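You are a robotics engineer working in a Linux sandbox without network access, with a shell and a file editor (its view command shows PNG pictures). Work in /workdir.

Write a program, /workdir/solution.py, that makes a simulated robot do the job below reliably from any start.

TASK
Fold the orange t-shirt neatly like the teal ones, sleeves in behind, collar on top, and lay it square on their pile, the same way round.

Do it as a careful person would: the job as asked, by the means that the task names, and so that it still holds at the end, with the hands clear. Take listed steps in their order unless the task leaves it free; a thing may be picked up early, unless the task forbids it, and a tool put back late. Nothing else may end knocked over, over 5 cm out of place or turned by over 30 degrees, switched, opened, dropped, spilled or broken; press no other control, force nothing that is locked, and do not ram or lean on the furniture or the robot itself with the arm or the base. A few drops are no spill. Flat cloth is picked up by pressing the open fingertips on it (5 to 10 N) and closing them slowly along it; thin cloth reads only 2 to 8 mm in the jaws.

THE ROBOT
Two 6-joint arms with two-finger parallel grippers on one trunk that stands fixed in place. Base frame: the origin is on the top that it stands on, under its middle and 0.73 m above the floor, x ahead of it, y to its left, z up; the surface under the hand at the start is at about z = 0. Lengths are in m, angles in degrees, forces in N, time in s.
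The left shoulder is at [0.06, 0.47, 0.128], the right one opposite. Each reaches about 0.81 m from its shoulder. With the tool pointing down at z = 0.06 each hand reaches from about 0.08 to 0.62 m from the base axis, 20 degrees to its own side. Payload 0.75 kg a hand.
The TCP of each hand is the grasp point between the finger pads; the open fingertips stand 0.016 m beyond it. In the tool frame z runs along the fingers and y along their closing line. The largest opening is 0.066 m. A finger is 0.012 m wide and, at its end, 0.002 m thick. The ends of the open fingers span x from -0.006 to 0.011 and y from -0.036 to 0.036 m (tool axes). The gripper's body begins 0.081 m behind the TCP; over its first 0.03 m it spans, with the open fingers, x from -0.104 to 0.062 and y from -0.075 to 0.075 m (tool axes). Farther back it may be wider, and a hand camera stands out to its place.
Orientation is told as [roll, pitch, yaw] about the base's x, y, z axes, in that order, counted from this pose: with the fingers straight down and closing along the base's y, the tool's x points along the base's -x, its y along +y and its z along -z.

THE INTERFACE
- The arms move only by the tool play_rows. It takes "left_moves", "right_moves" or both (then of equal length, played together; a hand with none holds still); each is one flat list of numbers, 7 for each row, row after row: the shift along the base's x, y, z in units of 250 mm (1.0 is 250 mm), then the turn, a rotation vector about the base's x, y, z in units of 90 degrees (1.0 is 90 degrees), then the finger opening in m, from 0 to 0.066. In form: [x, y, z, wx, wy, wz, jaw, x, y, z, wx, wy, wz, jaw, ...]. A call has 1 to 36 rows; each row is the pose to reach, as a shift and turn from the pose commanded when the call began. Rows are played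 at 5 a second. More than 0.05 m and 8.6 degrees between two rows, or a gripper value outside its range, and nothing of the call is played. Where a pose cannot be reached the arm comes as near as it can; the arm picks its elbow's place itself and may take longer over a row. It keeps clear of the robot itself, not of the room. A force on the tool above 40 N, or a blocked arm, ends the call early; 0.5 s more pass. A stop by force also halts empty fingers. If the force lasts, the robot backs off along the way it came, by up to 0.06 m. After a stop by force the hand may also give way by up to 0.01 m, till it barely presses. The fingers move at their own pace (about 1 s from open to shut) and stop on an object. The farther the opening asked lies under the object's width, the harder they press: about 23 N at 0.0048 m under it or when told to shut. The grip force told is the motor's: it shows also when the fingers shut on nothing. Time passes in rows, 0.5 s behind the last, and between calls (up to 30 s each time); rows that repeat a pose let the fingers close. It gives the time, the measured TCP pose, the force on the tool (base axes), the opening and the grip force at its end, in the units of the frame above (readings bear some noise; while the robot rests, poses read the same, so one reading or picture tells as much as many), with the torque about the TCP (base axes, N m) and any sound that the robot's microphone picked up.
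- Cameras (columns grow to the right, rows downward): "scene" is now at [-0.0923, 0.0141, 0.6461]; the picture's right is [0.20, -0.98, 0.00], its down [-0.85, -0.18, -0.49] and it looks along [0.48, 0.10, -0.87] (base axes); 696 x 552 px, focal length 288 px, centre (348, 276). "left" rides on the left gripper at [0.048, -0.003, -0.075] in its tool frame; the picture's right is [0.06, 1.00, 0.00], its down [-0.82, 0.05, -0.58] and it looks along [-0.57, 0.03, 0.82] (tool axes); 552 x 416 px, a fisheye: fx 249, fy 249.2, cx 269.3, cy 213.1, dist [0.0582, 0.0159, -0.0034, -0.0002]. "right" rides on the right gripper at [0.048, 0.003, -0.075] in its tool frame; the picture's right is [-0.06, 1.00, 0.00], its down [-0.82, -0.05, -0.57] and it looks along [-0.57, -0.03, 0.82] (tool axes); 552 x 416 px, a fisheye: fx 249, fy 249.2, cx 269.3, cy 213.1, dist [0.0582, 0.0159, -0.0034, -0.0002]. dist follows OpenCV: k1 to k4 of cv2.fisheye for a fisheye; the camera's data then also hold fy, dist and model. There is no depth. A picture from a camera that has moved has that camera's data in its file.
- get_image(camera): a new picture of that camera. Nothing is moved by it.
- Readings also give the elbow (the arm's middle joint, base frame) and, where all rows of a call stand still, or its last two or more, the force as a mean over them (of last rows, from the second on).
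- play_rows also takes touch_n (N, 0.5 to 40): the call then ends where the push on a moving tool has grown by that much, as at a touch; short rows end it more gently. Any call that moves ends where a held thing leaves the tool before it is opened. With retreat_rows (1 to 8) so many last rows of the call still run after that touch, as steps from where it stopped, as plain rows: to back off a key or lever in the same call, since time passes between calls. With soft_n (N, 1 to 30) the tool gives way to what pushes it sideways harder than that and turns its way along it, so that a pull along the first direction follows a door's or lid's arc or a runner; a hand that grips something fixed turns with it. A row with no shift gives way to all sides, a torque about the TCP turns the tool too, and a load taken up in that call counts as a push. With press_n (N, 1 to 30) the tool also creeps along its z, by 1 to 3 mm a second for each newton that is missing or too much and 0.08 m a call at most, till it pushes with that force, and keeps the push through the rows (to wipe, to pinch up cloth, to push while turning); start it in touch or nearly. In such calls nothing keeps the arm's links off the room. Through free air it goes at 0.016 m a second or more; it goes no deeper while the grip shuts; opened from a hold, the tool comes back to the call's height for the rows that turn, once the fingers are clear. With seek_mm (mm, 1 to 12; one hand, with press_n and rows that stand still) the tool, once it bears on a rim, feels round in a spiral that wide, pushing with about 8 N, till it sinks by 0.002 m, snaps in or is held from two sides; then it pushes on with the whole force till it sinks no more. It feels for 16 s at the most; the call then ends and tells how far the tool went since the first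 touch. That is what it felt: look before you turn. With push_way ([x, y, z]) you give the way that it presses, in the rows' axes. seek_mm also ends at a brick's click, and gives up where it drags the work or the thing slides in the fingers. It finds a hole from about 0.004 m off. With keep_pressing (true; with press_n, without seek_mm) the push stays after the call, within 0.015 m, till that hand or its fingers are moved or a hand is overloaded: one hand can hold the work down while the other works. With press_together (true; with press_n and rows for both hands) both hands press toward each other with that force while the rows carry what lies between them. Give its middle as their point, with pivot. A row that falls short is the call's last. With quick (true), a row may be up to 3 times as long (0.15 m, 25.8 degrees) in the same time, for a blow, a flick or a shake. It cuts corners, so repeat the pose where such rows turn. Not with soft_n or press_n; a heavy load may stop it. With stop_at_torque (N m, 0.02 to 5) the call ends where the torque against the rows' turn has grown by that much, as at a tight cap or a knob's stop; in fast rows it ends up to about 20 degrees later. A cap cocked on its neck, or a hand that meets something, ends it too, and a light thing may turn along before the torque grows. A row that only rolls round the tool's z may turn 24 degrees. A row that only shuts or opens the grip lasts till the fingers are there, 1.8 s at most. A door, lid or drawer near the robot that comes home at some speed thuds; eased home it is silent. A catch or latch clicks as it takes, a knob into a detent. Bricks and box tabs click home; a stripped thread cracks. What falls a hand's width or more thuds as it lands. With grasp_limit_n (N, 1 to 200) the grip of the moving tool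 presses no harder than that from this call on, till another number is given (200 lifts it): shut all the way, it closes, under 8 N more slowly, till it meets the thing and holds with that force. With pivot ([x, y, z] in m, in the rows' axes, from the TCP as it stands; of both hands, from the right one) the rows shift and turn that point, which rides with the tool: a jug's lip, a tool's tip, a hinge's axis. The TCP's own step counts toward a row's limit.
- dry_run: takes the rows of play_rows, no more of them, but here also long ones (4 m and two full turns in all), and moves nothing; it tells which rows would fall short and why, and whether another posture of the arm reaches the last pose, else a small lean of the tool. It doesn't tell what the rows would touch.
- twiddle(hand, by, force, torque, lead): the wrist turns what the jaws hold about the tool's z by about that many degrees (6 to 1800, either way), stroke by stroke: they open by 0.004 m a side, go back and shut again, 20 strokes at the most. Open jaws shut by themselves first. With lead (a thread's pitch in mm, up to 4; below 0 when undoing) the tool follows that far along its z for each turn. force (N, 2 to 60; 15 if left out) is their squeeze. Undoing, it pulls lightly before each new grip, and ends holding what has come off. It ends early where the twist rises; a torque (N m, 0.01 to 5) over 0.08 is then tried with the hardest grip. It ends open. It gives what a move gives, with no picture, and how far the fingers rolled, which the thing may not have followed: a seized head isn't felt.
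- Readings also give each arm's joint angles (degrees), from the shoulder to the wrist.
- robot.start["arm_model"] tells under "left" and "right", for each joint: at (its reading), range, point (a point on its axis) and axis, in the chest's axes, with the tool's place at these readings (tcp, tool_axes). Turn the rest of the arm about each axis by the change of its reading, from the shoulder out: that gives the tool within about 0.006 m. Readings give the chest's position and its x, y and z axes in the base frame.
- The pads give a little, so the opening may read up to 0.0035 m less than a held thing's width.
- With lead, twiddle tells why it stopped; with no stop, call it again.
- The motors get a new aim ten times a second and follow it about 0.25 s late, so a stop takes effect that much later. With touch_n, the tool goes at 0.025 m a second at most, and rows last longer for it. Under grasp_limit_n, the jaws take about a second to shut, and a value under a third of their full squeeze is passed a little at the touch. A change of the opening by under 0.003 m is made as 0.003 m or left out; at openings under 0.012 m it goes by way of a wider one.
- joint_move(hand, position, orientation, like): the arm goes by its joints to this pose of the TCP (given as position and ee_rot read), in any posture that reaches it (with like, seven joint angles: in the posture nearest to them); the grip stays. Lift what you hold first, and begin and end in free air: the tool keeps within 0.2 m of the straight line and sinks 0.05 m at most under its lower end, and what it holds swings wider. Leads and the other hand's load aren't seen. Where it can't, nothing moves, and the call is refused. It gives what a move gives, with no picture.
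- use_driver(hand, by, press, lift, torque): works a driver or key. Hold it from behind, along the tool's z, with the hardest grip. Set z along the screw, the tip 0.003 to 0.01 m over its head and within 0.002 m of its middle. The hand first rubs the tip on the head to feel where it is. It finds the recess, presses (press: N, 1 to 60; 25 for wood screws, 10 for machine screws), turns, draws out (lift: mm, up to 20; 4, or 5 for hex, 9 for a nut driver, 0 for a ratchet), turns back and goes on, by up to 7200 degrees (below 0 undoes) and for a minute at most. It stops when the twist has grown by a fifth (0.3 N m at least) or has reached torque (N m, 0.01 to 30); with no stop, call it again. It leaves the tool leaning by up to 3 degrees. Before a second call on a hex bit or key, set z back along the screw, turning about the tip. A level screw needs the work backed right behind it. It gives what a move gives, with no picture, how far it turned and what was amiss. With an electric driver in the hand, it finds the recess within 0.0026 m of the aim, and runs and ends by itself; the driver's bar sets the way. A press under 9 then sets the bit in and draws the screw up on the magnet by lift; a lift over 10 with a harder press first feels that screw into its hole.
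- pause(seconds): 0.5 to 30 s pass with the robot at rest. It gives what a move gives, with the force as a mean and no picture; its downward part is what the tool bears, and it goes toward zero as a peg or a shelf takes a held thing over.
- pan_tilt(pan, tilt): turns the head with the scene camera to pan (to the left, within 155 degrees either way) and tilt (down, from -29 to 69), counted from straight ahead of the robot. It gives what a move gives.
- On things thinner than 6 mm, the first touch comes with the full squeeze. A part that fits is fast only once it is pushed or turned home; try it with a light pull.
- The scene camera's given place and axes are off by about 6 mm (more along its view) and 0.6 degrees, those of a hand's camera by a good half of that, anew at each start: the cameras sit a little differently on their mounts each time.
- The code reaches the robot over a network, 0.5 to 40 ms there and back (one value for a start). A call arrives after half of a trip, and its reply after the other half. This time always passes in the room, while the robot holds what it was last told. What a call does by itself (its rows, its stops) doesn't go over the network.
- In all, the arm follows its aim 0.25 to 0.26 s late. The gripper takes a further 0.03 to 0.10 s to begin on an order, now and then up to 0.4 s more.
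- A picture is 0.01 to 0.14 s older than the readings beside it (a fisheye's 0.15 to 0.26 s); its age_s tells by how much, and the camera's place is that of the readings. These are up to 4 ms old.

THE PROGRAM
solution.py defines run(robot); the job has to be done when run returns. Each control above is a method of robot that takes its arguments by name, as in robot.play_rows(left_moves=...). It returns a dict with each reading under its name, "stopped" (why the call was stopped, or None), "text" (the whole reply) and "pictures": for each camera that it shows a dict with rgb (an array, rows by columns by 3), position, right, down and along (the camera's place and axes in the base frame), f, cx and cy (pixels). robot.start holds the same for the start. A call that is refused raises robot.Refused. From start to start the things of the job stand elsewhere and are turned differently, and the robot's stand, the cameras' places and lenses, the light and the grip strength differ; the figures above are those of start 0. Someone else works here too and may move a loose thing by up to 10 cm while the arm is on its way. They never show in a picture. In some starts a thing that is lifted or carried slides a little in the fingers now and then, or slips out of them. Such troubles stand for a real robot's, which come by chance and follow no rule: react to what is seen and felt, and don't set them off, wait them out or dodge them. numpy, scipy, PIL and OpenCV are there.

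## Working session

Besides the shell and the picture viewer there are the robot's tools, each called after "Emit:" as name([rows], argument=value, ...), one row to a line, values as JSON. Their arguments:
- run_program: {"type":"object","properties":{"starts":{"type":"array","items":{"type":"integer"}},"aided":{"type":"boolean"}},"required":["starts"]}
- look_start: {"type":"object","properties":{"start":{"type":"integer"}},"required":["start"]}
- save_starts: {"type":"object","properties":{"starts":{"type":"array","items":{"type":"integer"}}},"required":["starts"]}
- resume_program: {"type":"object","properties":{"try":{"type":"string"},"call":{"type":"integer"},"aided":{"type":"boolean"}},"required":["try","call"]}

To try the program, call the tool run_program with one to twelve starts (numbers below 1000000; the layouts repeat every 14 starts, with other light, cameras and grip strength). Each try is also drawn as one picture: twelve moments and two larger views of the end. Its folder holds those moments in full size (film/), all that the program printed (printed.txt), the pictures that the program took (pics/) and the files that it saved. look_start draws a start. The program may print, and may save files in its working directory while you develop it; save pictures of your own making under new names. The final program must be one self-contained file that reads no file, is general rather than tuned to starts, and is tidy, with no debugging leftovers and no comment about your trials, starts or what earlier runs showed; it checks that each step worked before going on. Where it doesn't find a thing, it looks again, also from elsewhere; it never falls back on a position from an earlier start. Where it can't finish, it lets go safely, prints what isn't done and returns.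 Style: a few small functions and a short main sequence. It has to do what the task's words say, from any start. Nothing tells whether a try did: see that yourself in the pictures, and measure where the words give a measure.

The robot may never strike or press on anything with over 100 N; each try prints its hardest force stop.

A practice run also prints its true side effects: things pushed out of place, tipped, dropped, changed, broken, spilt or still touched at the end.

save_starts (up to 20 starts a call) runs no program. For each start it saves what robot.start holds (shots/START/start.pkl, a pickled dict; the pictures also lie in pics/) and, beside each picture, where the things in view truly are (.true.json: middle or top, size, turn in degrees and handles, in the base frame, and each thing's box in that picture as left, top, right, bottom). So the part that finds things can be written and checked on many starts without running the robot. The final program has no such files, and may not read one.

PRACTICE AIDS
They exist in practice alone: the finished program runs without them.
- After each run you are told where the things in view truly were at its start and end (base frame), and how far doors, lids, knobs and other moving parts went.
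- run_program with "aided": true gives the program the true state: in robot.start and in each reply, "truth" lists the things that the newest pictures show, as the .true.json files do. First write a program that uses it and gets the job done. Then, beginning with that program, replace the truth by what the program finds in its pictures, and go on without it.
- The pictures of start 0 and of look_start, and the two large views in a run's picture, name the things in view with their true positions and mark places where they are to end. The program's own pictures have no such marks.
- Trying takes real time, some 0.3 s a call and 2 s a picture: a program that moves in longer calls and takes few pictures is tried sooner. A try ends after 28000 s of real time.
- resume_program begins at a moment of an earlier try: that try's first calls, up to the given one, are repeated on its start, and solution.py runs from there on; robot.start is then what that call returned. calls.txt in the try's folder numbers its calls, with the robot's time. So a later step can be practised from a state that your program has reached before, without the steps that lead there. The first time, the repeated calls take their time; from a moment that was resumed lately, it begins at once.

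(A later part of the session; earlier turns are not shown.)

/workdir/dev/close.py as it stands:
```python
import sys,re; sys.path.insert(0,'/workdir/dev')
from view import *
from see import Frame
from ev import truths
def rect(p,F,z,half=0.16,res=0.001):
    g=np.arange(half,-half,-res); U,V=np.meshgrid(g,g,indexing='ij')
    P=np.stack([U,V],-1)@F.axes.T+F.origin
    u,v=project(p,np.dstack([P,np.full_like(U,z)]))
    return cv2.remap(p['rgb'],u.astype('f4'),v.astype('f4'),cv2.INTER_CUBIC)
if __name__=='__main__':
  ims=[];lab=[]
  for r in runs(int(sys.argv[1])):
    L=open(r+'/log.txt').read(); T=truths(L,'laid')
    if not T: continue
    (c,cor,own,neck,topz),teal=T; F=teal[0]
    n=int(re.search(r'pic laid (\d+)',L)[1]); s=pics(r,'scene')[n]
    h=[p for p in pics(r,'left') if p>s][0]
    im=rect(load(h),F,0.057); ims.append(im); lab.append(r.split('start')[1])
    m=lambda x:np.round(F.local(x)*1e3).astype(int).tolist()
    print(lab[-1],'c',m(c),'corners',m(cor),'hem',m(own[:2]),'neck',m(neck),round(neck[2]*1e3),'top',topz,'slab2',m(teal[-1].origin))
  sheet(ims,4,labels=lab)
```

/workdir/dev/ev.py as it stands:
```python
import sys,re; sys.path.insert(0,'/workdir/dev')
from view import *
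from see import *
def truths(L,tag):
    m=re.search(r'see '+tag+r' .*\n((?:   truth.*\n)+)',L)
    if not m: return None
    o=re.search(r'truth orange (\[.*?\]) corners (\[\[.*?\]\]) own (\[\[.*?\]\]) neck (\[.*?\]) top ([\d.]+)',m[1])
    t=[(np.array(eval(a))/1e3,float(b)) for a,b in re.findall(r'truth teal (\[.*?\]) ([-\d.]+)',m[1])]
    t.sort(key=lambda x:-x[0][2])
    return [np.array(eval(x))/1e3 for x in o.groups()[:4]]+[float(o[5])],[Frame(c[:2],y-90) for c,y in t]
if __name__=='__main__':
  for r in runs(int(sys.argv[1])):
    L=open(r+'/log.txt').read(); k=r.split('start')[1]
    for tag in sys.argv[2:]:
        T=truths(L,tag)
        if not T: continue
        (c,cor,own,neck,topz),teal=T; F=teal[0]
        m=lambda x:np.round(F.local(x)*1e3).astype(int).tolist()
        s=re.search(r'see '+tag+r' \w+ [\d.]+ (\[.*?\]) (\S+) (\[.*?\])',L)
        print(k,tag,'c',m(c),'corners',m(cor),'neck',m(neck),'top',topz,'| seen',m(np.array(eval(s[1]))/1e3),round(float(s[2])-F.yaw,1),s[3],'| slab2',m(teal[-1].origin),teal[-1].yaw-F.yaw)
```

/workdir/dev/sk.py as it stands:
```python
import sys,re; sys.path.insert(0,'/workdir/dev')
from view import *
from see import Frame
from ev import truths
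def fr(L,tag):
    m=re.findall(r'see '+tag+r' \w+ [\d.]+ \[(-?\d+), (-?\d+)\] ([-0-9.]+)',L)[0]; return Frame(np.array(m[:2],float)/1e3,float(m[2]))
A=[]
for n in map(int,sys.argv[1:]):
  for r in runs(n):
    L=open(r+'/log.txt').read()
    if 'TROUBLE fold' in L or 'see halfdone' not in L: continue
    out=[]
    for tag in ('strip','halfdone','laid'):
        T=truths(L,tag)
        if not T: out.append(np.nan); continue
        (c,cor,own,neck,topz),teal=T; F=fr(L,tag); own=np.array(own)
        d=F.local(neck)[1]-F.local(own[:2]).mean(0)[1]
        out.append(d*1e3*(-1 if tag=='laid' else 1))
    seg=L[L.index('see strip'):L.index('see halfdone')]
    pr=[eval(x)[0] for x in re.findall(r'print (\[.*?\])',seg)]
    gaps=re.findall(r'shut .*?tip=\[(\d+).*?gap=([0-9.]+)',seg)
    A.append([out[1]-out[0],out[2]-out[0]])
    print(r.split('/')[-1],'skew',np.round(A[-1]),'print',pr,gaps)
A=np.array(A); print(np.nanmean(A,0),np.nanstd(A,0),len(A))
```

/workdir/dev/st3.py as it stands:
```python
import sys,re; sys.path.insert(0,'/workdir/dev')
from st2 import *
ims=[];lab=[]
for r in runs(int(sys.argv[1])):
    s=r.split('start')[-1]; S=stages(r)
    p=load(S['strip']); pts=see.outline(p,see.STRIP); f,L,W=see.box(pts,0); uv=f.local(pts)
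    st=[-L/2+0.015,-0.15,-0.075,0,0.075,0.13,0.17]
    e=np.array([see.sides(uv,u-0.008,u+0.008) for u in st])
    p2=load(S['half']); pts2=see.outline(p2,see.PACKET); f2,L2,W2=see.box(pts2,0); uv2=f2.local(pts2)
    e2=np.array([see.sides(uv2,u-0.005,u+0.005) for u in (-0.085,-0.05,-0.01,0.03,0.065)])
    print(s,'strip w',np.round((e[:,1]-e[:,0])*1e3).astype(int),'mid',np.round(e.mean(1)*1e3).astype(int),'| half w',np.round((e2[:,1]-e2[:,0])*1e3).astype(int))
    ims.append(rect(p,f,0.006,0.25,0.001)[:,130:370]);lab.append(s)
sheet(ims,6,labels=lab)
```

```bash
cd /workdir && python3 dev/st3.py 39 && python3 dev/close.py 39 && python3 dev/sk.py 39 | cut -c1-40 && grep -h "TROUBLE\|!!" runs/039*/log.txt | cut -c1-160; for d in runs/039*; do echo $d $(grep -h "lead" $d/log.txt | awk '{print $NF}'); done
```

```text
145 strip w [164 160 156 155 154 154 152] mid [ 1 -1  0 -1  2  1  4] | half w [157 162 177 170 161]
146 strip w [176 171 164 162 162 174 184] mid [ -3  -2   0   0   0  -5 -11] | half w [164 168 178 190 198]
147 strip w [163 161 162 166 165 166 167] mid [ 5  2 -1 -3  0  2  4] | half w [166 174 191 184 182]
148 strip w [164 160 159 158 157 164 161] mid [ 2  2  0  0 -1 -2  2] | half w [158 162 174 168 170]
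149 strip w [168 164 167 166 168 174 178] mid [ 0  0  0  0  1  1 -1] | half w [176 178 186 188 190]
150 strip w [169 166 169 171 175 180 185] mid [0 1 1 0 1 3 6] | half w [168 180 192 202 202]
151 strip w [175 173 171 167 169 170 172] mid [-1 -1  1  2  0 -1 -1] | half w [170 178 186 182 178]
152 strip w [165 161 158 157 156 159 162] mid [ 0  2  0 -1 -2  0  4] | half w [153 165 171 173 181]
153 strip w [164 162 164 170 175 178 179] mid [-1  0  0  0 -1  0 -1] | half w [170 177 182 185 185]
154 strip w [188 186 182 178 178 180 180] mid [ 0 -1 -1  0  0  1  3] | half w [180 190 198 202 188]
155 strip w [160 156 156 156 154 156 160] mid [ 0  1 -1  0 -1  3  1] | half w [160 172 174 170 172]
156 strip w [156 158 161 164 167 176 192] mid [ 3  2 -1  0  0  0 -5] | half w [160 172 186 202 212]
145 c [14, -5] corners [[115, 71], [-94, 75], [-92, -93], [107, -80]] hem [[-82, -28], [-78, 4]] neck [-94, -4] 44 top 0.073 slab2 [4, 9]
146 c [14, 0] corners [[105, 82], [-86, 87], [-76, -107], [119, -68]] hem [[-88, -14], [-82, 21]] neck [-91, -27] 54 top 0.076 slab2 [4, 8]
147 c [3, -2] corners [[111, 69], [-85, 88], [-103, -85], [93, -88]] hem [[-96, -10], [-72, 23]] neck [-96, 8] 51 top 0.078 slab2 [4, 9]
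148 c [12, -3] corners [[108, 80], [-97, 68], [-83, -94], [107, -82]] hem [[-87, -18], [-80, -1]] neck [-94, -15] 54 top 0.077 slab2 [7, 9]
149 c [10, -1] corners [[98, 89], [-98, 83], [-73, -110], [106, -78]] hem [[-89, -13], [-94, 33]] neck [-89, -21] 58 top 0.078 slab2 [4, 9]
150 c [10, -3] corners [[113, 67], [-91, 96], [-100, -96], [104, -93]] hem [[-101, -14], [-93, 48]] neck [-88, -9] 52 top 0.074 slab2 [4, 7]
151 c [13, -4] corners [[102, 79], [-89, 85], [-91, -90], [112, -80]] hem [[-87, -32], [-91, 41]] neck [-95, -9] 51 top 0.082 slab2 [5, 11]
152 c [9, -2] corners [[104, 75], [-99, 76], [-88, -100], [110, -73]] hem [[-93, -42], [-99, 10]] neck [-88, 12] 52 top 0.074 slab2 [2, 8]
153 c [13, -1] corners [[105, 84], [-86, 88], [-90, -86], [110, -85]] hem [[-92, -12], [-83, 18]] neck [-89, -5] 57 top 0.08 slab2 [5, 9]
154 c [15, -8] corners [[111, 84], [-78, 95], [-92, -98], [111, -92]] hem [[-79, -46], [-81, 10]] neck [-96, 0] 50 top 0.072 slab2 [4, 8]
155 c [12, -7] corners [[102, 86], [-95, 84], [-94, -90], [111, -74]] hem [[-73, -18], [-82, 7]] neck [-99, -6] 44 top 0.076 slab2 [5, 9]
156 c [14, -4] corners [[107, 85], [-78, 100], [-73, -113], [116, -76]] hem [[-80, -15], [-72, 1]] neck [-87, -34] 51 top 0.074 slab2 [3, 10]
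039_start145 skew [-32. -16.] print [2, 
039_start146 skew [14. 16.] print [0, 2]
039_start147 skew [-20.  -6.] print [3, 
039_start148 skew [-20.  12.] print [-8,
039_start149 skew [ 0. 18.] print [1, 3]
039_start150 skew [-10.  -5.] print [20,
039_start151 skew [-6. -8.] print [1, -5
039_start152 skew [ -5. -12.] print [-12
039_start153 skew [2. 6.] print [-12, -1
039_start154 skew [-50. -43.] print [10,
039_start155 skew [ -6. -21.] print [-5,
039_start156 skew [10.  7.] print [-6, -
[-10.19227094  -4.19402754] [17.28814282
runs/039_start145 0.3
runs/039_start146 1.8
runs/039_start147 6.1 1.6
runs/039_start148 0.9
runs/039_start149 9.8 3.5 3.8
runs/039_start150 12.1 3.1 -1.7
runs/039_start151 0.9
runs/039_start152 7.1 4.7 2.0
runs/039_start153 -0.8
runs/039_start154 3.4 2.5 1.8
runs/039_start155 2.3 1.4
runs/039_start156 -0.4
```

View /tmp/a.png

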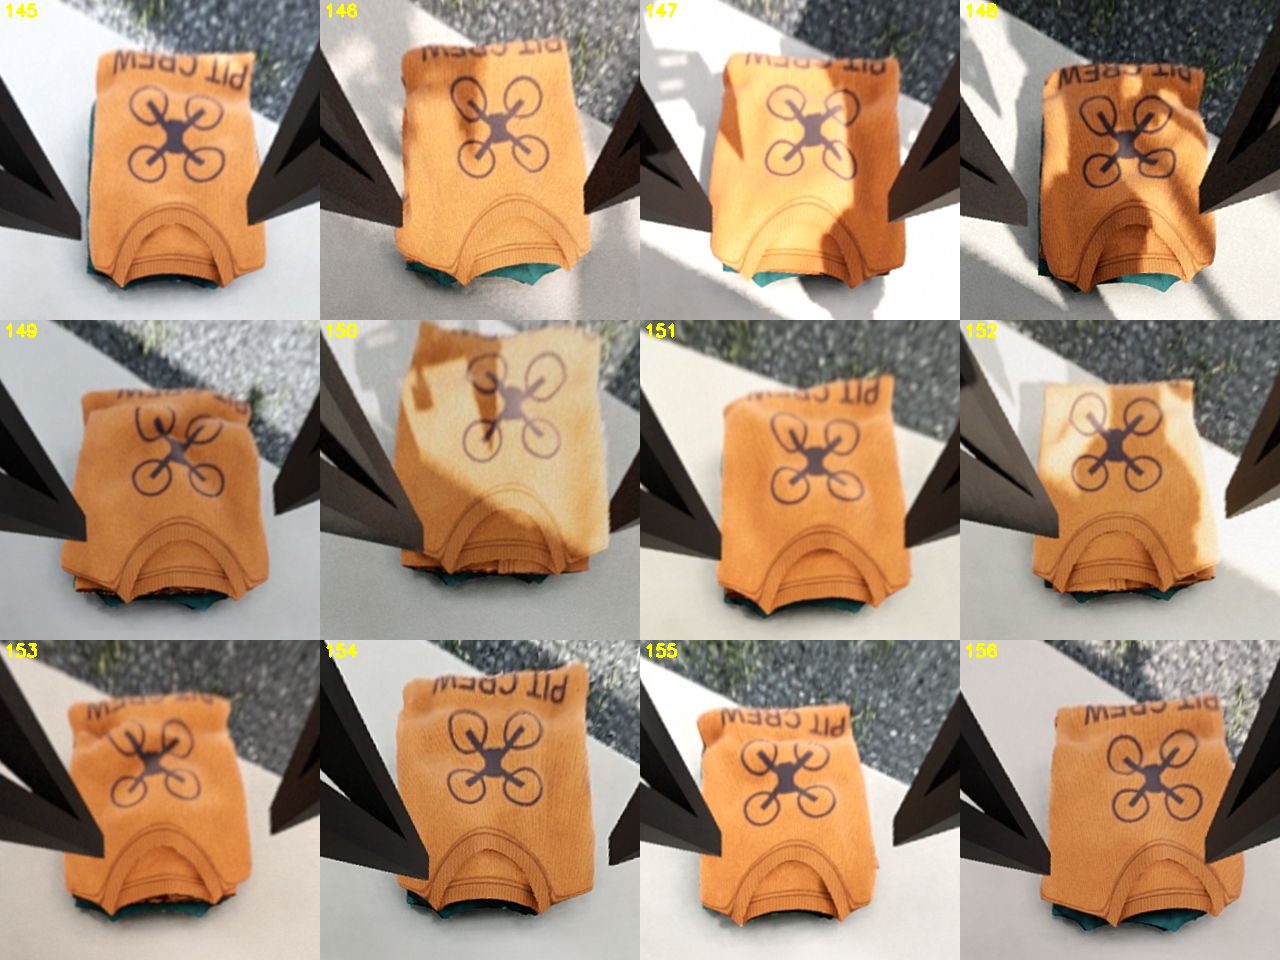

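```bash
cd /workdir && ls dev | head -100 && wc -l dev/see.py dev/arms.py dev/steps.py solution.py && cat dev/steps.py
```

```text
arms.py
arms_014.py
arms_016.py
arms_018.py
arms_020.py
arms_023.py
arms_033.py
arms_038.py
build.py
cal.py
close.py
e1.py
e2.py
e3.py
e4.py
e5.py
e6.py
e7.py
end024.txt
end037.txt
ev.py
fake.py
fin.py
final_024.py
final_037.py
ft.py
ik.py
inject.py
inject_035.py
inject_tail.py
lib0.py
lib1.py
piles.py
pp.py
prof.py
see.py
see_014.py
see_016.py
see_018.py
see_020.py
see_023.py
see_033.py
see_038.py
see_print.py
side.py
sk.py
sk2.py
sk3.py
sk4.py
sk5.py
st2.py
st3.py
stages.py
steps.py
steps_012.py
steps_014.py
steps_015.py
steps_016.py
steps_018.py
steps_020.py
steps_023.py
steps_033.py
steps_035.py
steps_037.py
steps_038.py
strips.py
sub.py
t1.py
t10.py
t11.py
t12.py
t13.py
t14.py
t15.py
t16.py
t17.py
t18.py
t19.py
t2.py
t20.py
t21.py
t22.py
t23.py
t24.py
t25.py
t26.py
t27.py
t28.py
t29.py
t3.py
t30.py
t4.py
t5.py
t6.py
t7.py
t8.py
t9.py
tips.py
u1.py
u2.py
  267 dev/see.py
  179 dev/arms.py
  305 dev/steps.py
  751 solution.py
 1502 total


# ---------------------------------------------------------------- steps
# Each step looks first and returns True if its work is done; otherwise it works on it.

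WORK = Frame([0.38, 0.0], 30)
WAITING = (-0.3, 0, 0)
GRIP = 0.049
TAPER = 0.027
Push = namedtuple("Push", "lean first_height last_height")
PUSH_BARE = Push(8, 0.005, 0.005)
PUSH_LOADED = {"left": Push(16, 0.016, 0.008), "right": Push(20, 0.012, 0.012)}


def survey(arms, job):
    """Measure the pile and the shirt"""
    arms.park()
    pile, shirt = arms.find(PILE), arms.find(FLAT)
    arms.note('home', pile)  # dev
    if collar_ahead(pile) > 0.006 or collar_ahead(shirt) < -0.006:
        raise Trouble("the collars do not point the way that this method needs")
    right, left = sides(shirt.frame.local(shirt.points), 0.03 - shirt.length / 2, 0.2 - shirt.length / 2)
    job.length, job.width, job.body = pile.length, pile.width + 0.003, left - right
    return True


def folded_edge(shirt, job, side):
    """The frame along one side of the shirt as it is to be folded, from the hem on."""
    top = 0.2 - shirt.length / 2 if side > 0 else shirt.length / 2 - 0.08
    other, own = sides(shirt.frame.local(shirt.points), 0.03 - shirt.length / 2, top)[::side]
    flap = (job.body - job.width) / 2
    by_other, by_own = other + side * (job.width + (flap if side > 0 else 0)), own - side * flap
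    v = (by_other + by_own) / 2 if abs(by_other - by_own) < 0.025 else by_other
    return shirt.frame.moved(-shirt.length / 2, v)


def fold_side(arms, job, side):
    """Fold a side and its sleeve in behind"""
    shirt = arms.find(FLAT)
    edge = folded_edge(shirt, job, side)
    arms.note('side' if (side * edge.local(shirt.points)[:, 1]).max() > 0.035 else 'sidedone', shirt); log('  beyond', mm((side * edge.local(shirt.points)[:, 1]).max()))  # dev
    if (side * edge.local(shirt.points)[:, 1]).max() < 0.035:
        return True
    # The fold runs inward toward the hem, so that the lower half stays hidden behind the upper.
    line = edge.moved(0, -side * TAPER, side * np.degrees(TAPER / (shirt.length - 0.065)))
    far, near = HANDS[::side]

    def pose(out, z, jaw=0, roll=0, taut=0.004):
        heading = rot(0, 0, line.yaw)
        leaning = heading * rot(-side * roll, 0, 0) * rot(0, -35, 0)
        return {far: (line.point(shirt.length - 0.065 + taut, side * out, z), leaning, jaw),
                near: (line.point(0.05 - taut, side * out, z), heading * rot(0, 15, 0), jaw)}

    hover = pose(0, 0.062, 0.048, taut=0)
    aside = {far: lifted(hover, 0.048)[far], near: (line.point(0.07, -side * 0.21, 0.11), *hover[near][1:])}
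    arms.go(aside, hover)
    views = arms.align(shirt, HANDS)
    if far in views:
        wanted = side * (HALF_NECK - job.width / 2)
        log('  collar tip', mm(wanted - collar_tip(views[far], line, wanted)))  # dev
        arms.error[far][:2] += line.axes[:, 1] * np.clip(wanted - collar_tip(views[far], line, wanted), -0.022, 0.022)
    grip = pose(0, -0.007, 0.048, taut=0)
    arms.press(grip)
    arms.pinch(grip, 0.0026)
    drag = max(0.025, 0.11 - line.point(shirt.length / 2, 0)[1]) if side > 0 else 0.025
    swing = [(-0.02, 0.035, 0), (-0.085, 0.135, 7), (-0.135, 0.178, 10), (-0.09, 0.125, 10),
             (-0.045, 0.06, 7), (-0.005, 0.025, 0), (drag, 0.015, 0)]
    arms.carry(*[pose(out, z, roll=roll) for out, z, roll in swing], step=0.028)
    arms.show('down')  # dev
    arms.go(pose(drag, 0.015, 0.03))
    arms.park(pose(drag - 0.015, 0.08, 0.03), lifted(aside, 0.03))


def abreast(frame, u, z, jaw=0, pitch=0, half=GRIP):
    """Both hands side by side across the frame, leaning apart and closing along its length."""
    return {h: (frame.point(u, s * half, z), rot(0, pitch, frame.yaw) * rot(-s * 33, 0, 0) * rot(0, 0, -s * 90), jaw)
            for h, s in SIDE.items()}


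def check_folded(packet, job):
    """Objects to a folded shirt that is far from the size and the square shape of the teal ones."""
    misses = packet.length - job.length - 0.012, packet.width - job.width
    if np.abs(misses).max() > 0.038 or squareness(packet) < 0.835:
        raise Trouble("the shirt has not come out like the teal ones")


def pinch_ridge(arms, ridge):
    """Takes the strip across its middle, with both hands level by the print so that the fold runs square."""
    grip = abreast(ridge, 0, -0.002, 0.05)
    arms.press(grip)
    for _ in range(2):
        lead = sum(print_offset(arms.picture(hand), 0.052) for hand in HANDS) - 0.001
        log('   pic press lead', round(lead * 1e3, 1))  # dev
        if not 0.002 < abs(lead) < 0.02:
            break
        for hand in HANDS:
            arms.error[hand][:2] -= ridge.axes[:, 0] * SIDE[hand] * lead / 2
        arms.press(grip)
    else: log('   pic press lead', round(sum(print_offset(arms.picture(hand), 0.052) for hand in HANDS) * 1e3 - 1, 1))  # dev
    arms.pinch(grip, 0.0045)


def fold_half(arms, job):
    """Fold the lower half in behind"""
    strip = arms.find(STRIP)
    arms.note('strip' if strip.length > 0.3 else 'halfdone', strip)  # dev
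    if strip.length < job.length + 0.08:
        check_folded(strip, job)
        return True
    ridge = strip.frame.moved(strip.length / 2 - job.length - 0.004, 0)
    arms.go(abreast(ridge, 0, 0.13, 0.05, half=0.11), abreast(ridge, 0, 0.055, 0.05, half=0.06))
    for hand, view in arms.align(strip, HANDS).items():
        shift = print_shift(strip.picture, view, ridge.point(0.03, SIDE[hand] * 0.03, 0.008))
        arms.error[hand][:2] += ridge.axes[:, 0] * (shift @ ridge.axes[:, 0])
    pinch_ridge(arms, ridge)
    end, high = 0.14 - ridge.origin[0], 0.137
    swing = [(0.03, 0.06, 0), (0.16, high - 0.02, -5), (0.2, high, -10), (end + 0.13, high, -10),
             (end + 0.06, 0.085, -5), (end + 0.015, 0.04, 0), (end, 0.022, 0)]
    arms.carry(*[abreast(ridge, u, z, pitch=pitch) for u, z, pitch in swing], step=0.03)
    arms.show('down')  # dev
    arms.go(abreast(ridge, end, 0.022, 0.03))
    arms.park(abreast(ridge, end + 0.02, 0.1, 0.03), abreast(ridge, end + 0.13, 0.17, 0.04, half=0.12))


def find_packet(arms, job):
    """The folded shirt on the table, heading from its collar to its fold."""
    packet = arms.find(PACKET, job.heading)
    frame, length, width = packet[3:]
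    if width > length + 0.01:
        frame, length, width = box(packet.points, frame.yaw + 90)
    packet = packet._replace(frame=frame, length=length, width=width)
    if collar_ahead(packet) > 0.004 * np.cos(np.radians(frame.yaw - job.heading)):
        packet = packet._replace(frame=frame.moved(0, 0, 180))
    job.heading = packet.frame.yaw
    check_folded(packet, job)
    return packet


def turn_packet(arms, job):
    """Turn the folded shirt the way round that the pile lies"""
    packet, goal = find_packet(arms, job), job.pile.moved(*WAITING)
    arms.note('packet', packet); log('  twist', mm(goal.offset(packet.frame)))  # dev
    u, v, _ = goal.offset(packet.frame)
    turn = wrap(goal.yaw - packet.frame.yaw)
    if abs(turn) < 10 and -0.05 < u < 0.015 and abs(v) < 0.03:
        return True
    about = abs(turn) > 110
    turn = 1.03 * (turn % 360 if about else turn)
    first = -45 if about else np.clip(packet.frame.yaw, -45, 45)
    via = np.array([0.26, -0.17]) if about else (packet.frame.origin + goal.origin) / 2

    def pose(t, z):
        place = (1 - t) ** 2 * packet.frame.origin + 2 * t * (1 - t) * via + t ** 2 * goal.origin
        return {"right": (np.r_[place, z], rot(0, 0, first + t * turn), 0.066)}

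    arms.go(pose(0, 0.14), pose(0, 0.07))
    arms.align(packet, ["right"])
    z = arms.press(pose(0, 0.0))["right"][0][2]
    arms.go(*[pose(t, z) for t in np.linspace(0, 1, 9 if about else 4)[1:]], step=0.02, spin=7.6)
    arms.show('turned', ["right"])  # dev
    job.heading = goal.yaw
    arms.park(pose(1, 0.08), pose(0.75, 0.15))


def push_pile(arms, job, hand, sight, frames):
    """Pushes the pile sideways through the frames with both fingertips against its side."""
    _, span, bend = frames[0].offset(frames[-1])
    way, steer = np.sign(span), np.clip(0.006 * np.radians(bend) / span, -0.02, 0.02)
    lean, *heights = PUSH_LOADED[hand] if sight.thing == LAID else PUSH_BARE
    heights = np.linspace(*heights, len(frames))
    log('  push', hand, 'u', mm([steer, steer]), 'yaws', [round(f.yaw) for f in frames], 'from', mm(frames[0].origin), 'goal', mm(frames[-1].origin))  # dev

    def pose(i, back, z):
        frame, v = frames[i], -way * (0.084 + back)
        u = next((u for u in np.arange(steer, 0.1, 0.002)
                  if np.hypot(*(frame.point(u, v) - SHOULDER[hand])[:2]) > 0.198), 0.1)
        turn = reachable(hand, frame.point(u, v), rot(way * lean, 0, frame.yaw) * rot(0, 0, way * 90))
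        return {hand: (frame.point(u, v, z + 0.033 * abs(turn.apply([0, 1, 0])[2])), turn, 0.066)}

    arms.go(pose(0, 0.04, 0.16), pose(0, 0.04, 0.09))
    arms.align(sight, [hand])
    job.home = job.home or frames[0]
    arms.go(pose(0, 0.04, 0.02), pose(0, 0.04, 0.0), step=0.024)
    arms.show('low', [hand])  # dev
    arms.go(pose(0, 0.03, heights[0]), *[pose(i, 0, z) for i, z in enumerate(heights)], step=0.021)
    arms.show('pushed', [hand])  # dev
    arms.park(pose(-1, 0.025, 0.02), pose(-1, 0.04, 0.14))


def fetch_pile(arms, job):
    """Slide the pile to where both hands reach it"""
    pile = arms.find(PILE, 15)
    arms.note('push' if abs(pile.frame.offset(WORK)[1]) > 0.04 else 'work', pile)  # dev
    if abs(pile.frame.offset(WORK)[1]) < 0.04:
        job.pile = pile.frame
        return True
    push_pile(arms, job, "left", pile, route(pile.frame, WORK, 13))


def pinch_fold(arms, packet, floor):
    """Takes the folded shirt by its fold with both hands; gives the frame of that grip."""
    uv = packet.frame.local(packet.points)
    edge = np.mean([uv[np.abs(uv[:, 1] - v) < 0.008, 0].max(initial=0.08) for v in (GRIP, -GRIP)]) - 0.002
    fold = packet.frame.moved(edge, sides(uv, edge - 0.055, edge - 0.02).mean())
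    arms.go(abreast(fold, 0, 0.15, 0.066, half=0.11), abreast(fold, 0, floor + 0.072, 0.066, half=0.065))
    arms.align(packet, HANDS)
    grip = abreast(fold, 0, floor + 0.002, 0.066)
    arms.press(grip)
    arms.pinch(grip, 0.0045)
    return fold


def lay_on_pile(arms, job):
    """Draw the folded shirt onto the pile"""
    pile = job.pile
    laid = arms.find(LAID, pile.yaw)
    if pile.offset(laid.frame)[0] > -0.025:
        arms.note('laid', laid); log('  laid', mm(job.pile.offset(laid.frame)))  # dev
        arms.go({"left": (job.pile.point(-0.11, 0, 0.2), rot(0, 0, job.pile.yaw), 0.066)}); arms.picture("left"); arms.park()  # dev
        job.laid = laid
        return True
    packet = arms.find(PACKET, pile.yaw)
    arms.note('staged', packet)  # dev
    floor = PILE_TOP if pile.local(packet.points)[:, 0].max() > -0.06 else 0.0
    if not floor and not turn_packet(arms, job):
        return False
    fold = pinch_fold(arms, laid if floor else packet, floor)

    def pose(frame, u, z, jaw=0):
        return abreast(frame, u, z, jaw, pitch=0 if frame is fold else 5)

    high, low, grip = 0.115, PILE_TOP + 0.025, pile.moved(job.length / 2 - 0.035, -0.005)
    ahead = [pose(grip, u, z) for u, z in ((-0.2, high), (-0.1, high), (-0.055, high), (-0.025, (high + low) / 2))
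             if u > grip.local(fold.origin)[0] + 0.02]
    arms.carry(pose(fold, -0.004, floor + 0.05), pose(fold, 0.01, floor + 0.08), step=0.025)
    arms.go(*ahead, pose(grip, 0, low), step=0.025)
    arms.show('laid')  # dev
    for goal in (-0.009, 0.003):
        held = arms.find(LAID, pile.yaw); arms.note('held', held); log('  offset', mm(pile.offset(midline(held))))  # dev
        seen = np.clip(pile.offset(midline(arms.find(LAID, pile.yaw))), [goal - 0.045, -0.025, -10], [goal, 0.015, 10])
        grip = pile.moved(goal, -0.003).moved(*pile.moved(*seen).offset(grip))
        arms.go(pose(grip, 0, low), step=0.012)
    arms.go(pose(grip, 0, low - 0.005), pose(grip, 0, low - 0.005, 0.035))
    arms.park(pose(grip, 0.01, low + 0.055, 0.035), abreast(pile, 0, 0.19, 0.04, half=0.12))


def return_pile(arms, job):
    """Slide the pile back to its place"""
    sight = arms.find(LAID if job.laid else PILE, 15)
    pile = sight.frame
    if job.laid:
        pile = pile.moved(*np.clip(job.laid.frame.offset(job.pile), [-0.02, -0.02, -8], [0.02, 0.02, 8]))
    collar_to_base = np.linalg.norm((job.home.point(-0.125, HALF_NECK) - SHOULDER["left"])[:2])
    home = job.home.moved(np.clip(0.125 - collar_to_base, 0, 0.016), 0)
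    arms.note('end' if abs(pile.offset(home)[1]) < 0.02 or np.hypot(*pile.offset(job.home)[:2]) < 0.033 else 'back' if pile.origin[1] < 0.09 else 'mid', sight); log('  home', mm(pile.offset(job.home)), 'clearance', mm(job.home.offset(home)[0]))  # dev
    if abs(pile.offset(home)[1]) < 0.02 or np.hypot(*pile.offset(job.home)[:2]) < 0.033:
        if (np.abs(pile.offset(job.home)) > [0.045, 0.045, 25]).any():
            print("Not done: the pile is not quite back in its place")
        return True
    if pile.origin[1] < 0.09:
        frames = route(pile, home, 17)
        push_pile(arms, job, "right", sight, frames[:1 + int(np.argmin([abs(f.origin[1] - 0.17) for f in frames]))])
    else:
        push_pile(arms, job, "left", sight, route(pile, home, 9))


def achieve(arms, job, step, *args):
    """Repeats a step till it finds its work done; says so where it gives up."""
    why = "it did not come out right"
    for _ in range(5):
        try:
            if step(arms, job, *args):
                return True
        except (Trouble, arms.robot.Refused) as trouble:
            log('TROUBLE', step.__name__, trouble); print('trouble', step.__name__, trouble)  # dev
            why = trouble
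            arms.let_go()
    print(f"Not done: {step.__doc__} ({why})")
    return False


def report(job):
    """Says whether the shirt was seen to lie neat and square on the pile."""
    if not job.laid:
        print("Not done: the shirt is not on the pile")
        return
    misses = [*job.pile.offset(job.laid.frame), job.laid.length - job.length - 0.02, job.laid.width - job.width]
    if (np.abs(misses) < [0.025, 0.025, 10, 0.025, 0.025]).all() and squareness(job.laid) > 0.88:
        print("The shirt lies folded on the pile")
    else:
        print("Not done: the shirt is on the pile, but not neat and square")


def run(robot):
    arms = Arms(robot)
    job = SimpleNamespace(pile=WORK, heading=180, home=None, laid=None)
    log(0, 0, 0, 0, 0, 0.172, 0.009)  # dev
    steps = [(survey,), (fold_side, 1), (fold_side, -1), (fold_half,), (turn_packet,),
             (fetch_pile,), (turn_packet,), (lay_on_pile,)]
    for step in steps:
        if not achieve(arms, job, *step):
            break
    if job.home:
        achieve(arms, job, return_pile)
    report(job)
```

```bash
cd /workdir && cat dev/see.py
```

```text
"""Folds the orange t-shirt and lays it on the teal pile.

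Both sides and then the lower half are folded in behind, so the collar stays on top. Only one
arm reaches the pile, so the pile is slid in between the arms, loaded, and slid back to its place.
"""
from collections import namedtuple
from types import SimpleNamespace

import cv2
import numpy as np
from scipy.interpolate import CubicHermiteSpline
from scipy.ndimage import gaussian_filter1d
from scipy.optimize import least_squares
from scipy.spatial import cKDTree
from scipy.spatial.transform import Rotation as Rot

Thing = namedtuple("Thing", "colour low high")
Sight = namedtuple("Sight", "thing picture points frame length width")

FLAT = Thing("orange", 0.002, 0.005)
STRIP = Thing("orange", 0.002, 0.01)
PACKET = Thing("orange", 0.004, 0.025)
LAID = Thing("orange", 0.046, 0.066)
PILE = Thing("teal", 0.02, 0.036)
PILE_TOP = 0.042
HALF_NECK = 0.055
CELL = 0.002
FINGERTIP_ROW = 145
HANDS = ("left", "right")
SIDE = {"left": 1, "right": -1}
SHOULDER = {h: np.array([0.06, 0.47 * s, 0.128]) for h, s in SIDE.items()}
TIP = np.array([0, 0, -0.016])
VIEWS = ((14, 60), (35, 55), (-10, 55))
LOG = open('log.txt', 'w')  # dev
def log(*a): print(*a, file=LOG, flush=True)  # dev
def mm(x): return np.round(np.array(x) * 1e3).astype(int).tolist()  # dev


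class Trouble(Exception):
    """A step of the job did not go as planned."""


# ---------------------------------------------------------------- geometry

def rot(roll, pitch, yaw):
    return Rot.from_euler("xyz", [roll, pitch, yaw], degrees=True)


def wrap(angle):
    return (angle + 180) % 360 - 180


class Frame:
    """A place and a heading on the table; u runs along the heading, v to its left."""

    def __init__(self, origin, yaw):
        self.origin, self.yaw = np.array(origin, float), yaw
        self.axes = rot(0, 0, yaw).as_matrix()[:2, :2]

    def point(self, u, v, z=0.0):
        return np.r_[self.origin + self.axes @ [u, v], z]

    def local(self, points):
        return (np.asarray(points)[..., :2] - self.origin) @ self.axes

    def moved(self, u, v, turn=0.0):
        return Frame(self.point(u, v)[:2], wrap(self.yaw + turn))

    def offset(self, other):
        """The u, v and turn that lead from this frame to the other."""
        return np.r_[self.local(other.origin), wrap(other.yaw - self.yaw)]


def route(a, b, count):
    """Frames on a smooth curve from a to b that always runs along their v axis."""
    span = np.linalg.norm(b.origin - a.origin) * np.sign(a.offset(b)[1])
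    if abs(span) < 0.08:
        b = a.moved(0, a.offset(b)[1])
    curve = CubicHermiteSpline([0, 1], [a.origin, b.origin], [span * a.axes[:, 1], span * b.axes[:, 1]])
    return [Frame(curve(t), np.degrees(np.arctan2(*(curve(t, 1) / span * [-1, 1]))))
            for t in np.linspace(0, 1, count)]


def area(points):
    return cv2.contourArea(points.astype("f4")) if len(points) > 2 else 0.0


def edge_heading(points, near):
    """Heading of the straight edges of an outline, the one of the four nearest to `near`."""
    d = np.roll(points, 12, 0) - np.roll(points, -12, 0)
    angle = np.degrees(np.arctan2(d[:, 1], d[:, 0]))
    best = np.degrees(np.angle(np.exp(4j * np.radians(angle)).sum())) / 4
    for width in (15, 8, 8, 5):
        off = (angle - best + 45) % 90 - 45
        best += np.average(off, weights=np.exp(-(off / width) ** 2))
    return wrap(near + (best - near + 45) % 90 - 45)


def sides(uv, u0, u1):
    """The right and the left edge of an outline between two stations along its length."""
    rows = [uv[np.abs(uv[:, 0] - u) < 2 * CELL, 1] for u in np.linspace(u0, u1, 9)]
    return np.median([(r.min(), r.max()) for r in rows if len(r)], 0)


def box(points, near):
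    """Frame, length and width of a roughly rectangular outline."""
    frame = Frame(points.mean(0), edge_heading(points, near))
    uv = frame.local(points)
    u0, u1 = np.percentile(uv[:, 0], [1, 99])
    v0, v1 = sides(uv, 0.8 * u0 + 0.2 * u1, 0.2 * u0 + 0.8 * u1)
    return frame.moved((u0 + u1) / 2, (v0 + v1) / 2), u1 - u0, v1 - v0


def squareness(sight):
    """The share of its rectangle that an outline fills."""
    return area(sight.points) / (sight.length * sight.width)


def midline(sight):
    """The frame midway between the sides of a folded shirt, however its ends lie."""
    uv = sight.frame.local(sight.points)
    rear, front = sides(uv, -0.075, -0.035).mean(), sides(uv, 0.025, 0.065).mean()
    return sight.frame.moved(0, (rear + front) / 2, np.degrees((front - rear) / 0.1))


def notch(points, frame):
    """Depth of the neck's hollow in the middle of the outline's front end."""
    uv = frame.local(points)
    tips = [uv[np.abs(uv[:, 1] - v) < 0.02, 0].max(initial=0) for v in (-HALF_NECK, HALF_NECK)]
    return min(np.mean(tips), min(tips) + 0.02) - uv[np.abs(uv[:, 1]) < 0.015, 0].max(initial=0)


def collar_ahead(sight):
    """Above zero where the collar is at the front end of what was seen, below where at the rear."""
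    return notch(sight.points, sight.frame) - notch(sight.points, sight.frame.moved(0, 0, 180))


# ---------------------------------------------------------------- pictures

def colour_mask(pic, colour):
    """Pixels that are clearly more orange, or more teal, than the grey surroundings."""
    rgb = cv2.GaussianBlur(pic["rgb"].astype("f4"), (0, 0), 0.8)
    r, g, b = np.moveaxis(rgb, -1, 0)
    score = (r - b) / (r + 25) if colour == "orange" else (g - r) / (g + 12)
    grey = (rgb.min(-1) > 0.65 * rgb.max(-1)) & (g > 70) & (g < 240)
    cast = max(0.0, np.median(score[grey])) if grey.any() else 0.0
    mask = score > 0.17 + cast
    return mask & (r > g - 5) if colour == "orange" else mask & (b > r) & (g > 0.75 * b)


def top_view(pic, image, corner, size, cell):
    """Resamples a camera's image onto a level grid that begins at the corner."""
    d = np.dstack([*np.indices(size) * cell, np.zeros(size)]) + corner - pic["position"]
    right, down, depth = d @ pic["right"], d @ pic["down"], np.maximum(d @ pic["along"], 0.01)
    if pic.get("model") == "fisheye":
        radius = np.hypot(right, down) + 1e-9
        angle = np.arctan2(radius, depth)
        depth = radius / (angle * np.polyval([*pic["dist"][::-1], 1], angle ** 2))
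    col, row = pic["cx"] + pic["f"] * right / depth, pic["cy"] + pic["f"] * down / depth
    return cv2.remap(image.astype("f4"), col.astype("f4"), row.astype("f4"), cv2.INTER_LINEAR)


def outline(pic, thing):
    """Outline of the thing on the table, as seen from above."""
    mask, corner = colour_mask(pic, thing.colour), [-0.12, -0.55]
    views = [top_view(pic, mask, [*corner, z], (370, 635), CELL) for z in (thing.low, thing.high)]
    solid = cv2.morphologyEx((np.minimum(*views) > 0.5).astype("u1"), cv2.MORPH_OPEN, np.ones((3, 3)))
    contours, _ = cv2.findContours(solid, cv2.RETR_EXTERNAL, cv2.CHAIN_APPROX_NONE)
    return max(contours, key=cv2.contourArea)[:, 0, ::-1] * CELL + corner if contours else np.zeros((0, 2))


def edge_rays(pic, colour):
    """Sight lines of a hand camera to the thing's edge, where no finger hides it."""
    mask = colour_mask(pic, colour)
    if not mask.any():
        return np.zeros((0, 3))
    light, (row, col) = cv2.GaussianBlur(pic["rgb"].max(-1), (0, 0), 1), np.indices(mask.shape)
    between_tips = (np.abs(col - pic["cx"]) < 50) & (row < pic["cy"])
    fingers = (light < 0.45 * np.percentile(light[mask], 70)) & (row > FINGERTIP_ROW) & ~between_tips
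    rim = np.hypot(col - pic["cx"], row - pic["cy"]) > 1.12 * pic["f"]
    hidden = np.pad((fingers | rim)[2:-2, 2:-2], 2, constant_values=True)
    solid = cv2.morphologyEx((mask & ~hidden).astype("u1"), cv2.MORPH_OPEN, np.ones((5, 5)))
    solid = cv2.morphologyEx(solid, cv2.MORPH_CLOSE, np.ones((19, 19))) & ~hidden
    contours, _ = cv2.findContours(solid, cv2.RETR_EXTERNAL, cv2.CHAIN_APPROX_NONE)
    col, row = np.vstack([np.zeros((0, 2), int)] + [c[::3, 0] for c in contours if cv2.contourArea(c) > 1500]).T
    free = cv2.dilate(hidden.astype("u1"), np.ones((13, 13)))[row, col] == 0
    x, y = (col[free] - pic["cx"]) / pic["f"], (row[free] - pic["cy"]) / pic["fy"]
    radius = angle = np.hypot(x, y) + 1e-9
    for _ in range(8):
        angle = radius / np.polyval([*pic["dist"][::-1], 1], angle ** 2)
    local = np.c_[x / radius * np.sin(angle), y / radius * np.sin(angle), np.cos(angle)]
    rays = local @ np.array([pic["right"], pic["down"], pic["along"]])
    return rays[rays[:, 2] < -0.25]


def landing(eye, rays, z):
    """Where the sight lines meet the height z."""
    return (eye + rays * (z - eye[2]) / np.minimum(rays[:, 2:], -0.01))[:, :2]


def match_view(pic, tip, sight):
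    """Fits a hand's picture to the outline: the fingertips' offset from their reading, and the fitted picture."""
    rays, tree = edge_rays(pic, sight.thing.colour), cKDTree(sight.points)
    if len(rays) < 25:
        return None

    def eye(q):
        return tip + q[:3] + Rot.from_rotvec(q[3:]).apply(pic["position"] - tip)

    def misses(q):
        edge = landing(eye(q), Rot.from_rotvec(q[3:]).apply(rays), (sight.thing.low + sight.thing.high) / 2)
        return tree.query(edge)[0] * -rays[:, 2]

    def cost(q, scale):
        fit = np.sqrt(np.log1p((misses(q) / scale) ** 2) * 40 / len(rays))
        return np.r_[fit, q[:2] / 0.012, q[2] / 0.005, q[3:] / 0.05]

    q = np.zeros(6)
    for scale in (0.02, 0.006, 0.002):
        q = least_squares(cost, q, x_scale=[0.01] * 3 + [0.05] * 3, args=(scale,), max_nfev=25).x
    log('  align', 'hand', np.round(q[:3]*1e3,1), np.round(np.degrees(q[3:]),1), np.round(np.percentile(misses(q), [50, 75])*1e3,1), len(rays))  # dev
    if np.median(misses(q)) > 0.005 or np.hypot(*q[:2]) > 0.045:
        return None
    axes = {axis: Rot.from_rotvec(q[3:]).apply(pic[axis]) for axis in ("right", "down", "along")}
    return q[:2], {**pic, **axes, "position": eye(q)}


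def collar_tip(pic, frame, v):
    """Where across the frame a hand's picture shows the collar's tip that is expected at v."""
    uv = frame.local(landing(pic["position"], edge_rays(pic, "orange"), 0.002))
    uv = uv[(np.abs(uv[:, 1] - v) < 0.035) & (uv[:, 0] > 0.3)]
    if len(uv) < 5:
        return v
    return np.average(uv[:, 1], weights=np.exp((uv[:, 0] - uv[:, 0].max()) / 0.002))


def strokes(red):
    """Darkness of the print's strokes in a picture's red channel, and the cloth's brightness."""
    red = cv2.GaussianBlur(red.astype("f4"), (0, 0), 1.2)
    cloth = cv2.morphologyEx(red, cv2.MORPH_CLOSE, np.ones((15, 15)))
    return 1 - red / (cloth + 1), cloth


def ink(pic, middle, reach):
    """The strokes around a point of the cloth, in cells of 1 mm."""
    return strokes(top_view(pic, pic["rgb"][..., 0], middle - np.r_[reach, 0] / 1000, np.multiply(reach, 2), 0.001))


def print_shift(scene, pic, middle):
    """How far the print lies in the scene picture from where a hand's picture places it."""
    patch, cloth = ink(pic, middle, (40, 35))
    free = cv2.erode((cloth > 0.6 * np.percentile(cloth, 80)).astype("u1"), np.ones((5, 5)))
    match = cv2.matchTemplate(ink(scene, middle, (60, 45))[0], patch, cv2.TM_CCOEFF_NORMED, mask=free)
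    match = np.nan_to_num(match, posinf=0)
    shift = np.subtract(np.unravel_index(match.argmax(), match.shape), (20, 10)) / 1000
    log('  print', mm(shift), round(float(match.max()), 2))  # dev
    return shift if match.max() > 0.35 else np.zeros(2)


def print_offset(pic, opening):
    """How far to the right of the middle between its pressed fingertips a hand sees the print; nan without one."""
    middle = int(pic["cx"])
    dark, cloth = strokes(pic["rgb"][FINGERTIP_ROW + 27:FINGERTIP_ROW + 70, middle - 110:middle + 110, 0])
    rise = np.gradient(gaussian_filter1d(np.log(cloth + 10).mean(0), 2))
    left, right = np.argmax(rise[:70]), 150 + np.argmin(rise[150:])
    band = gaussian_filter1d(np.clip(dark - 0.08, 0, 1).mean(0)[left + 9:right - 8], 12, mode="constant")
    return ((band.argmax() + 9) / (right - left) - 0.5) * opening if band.max() > 0.015 else np.nan
```

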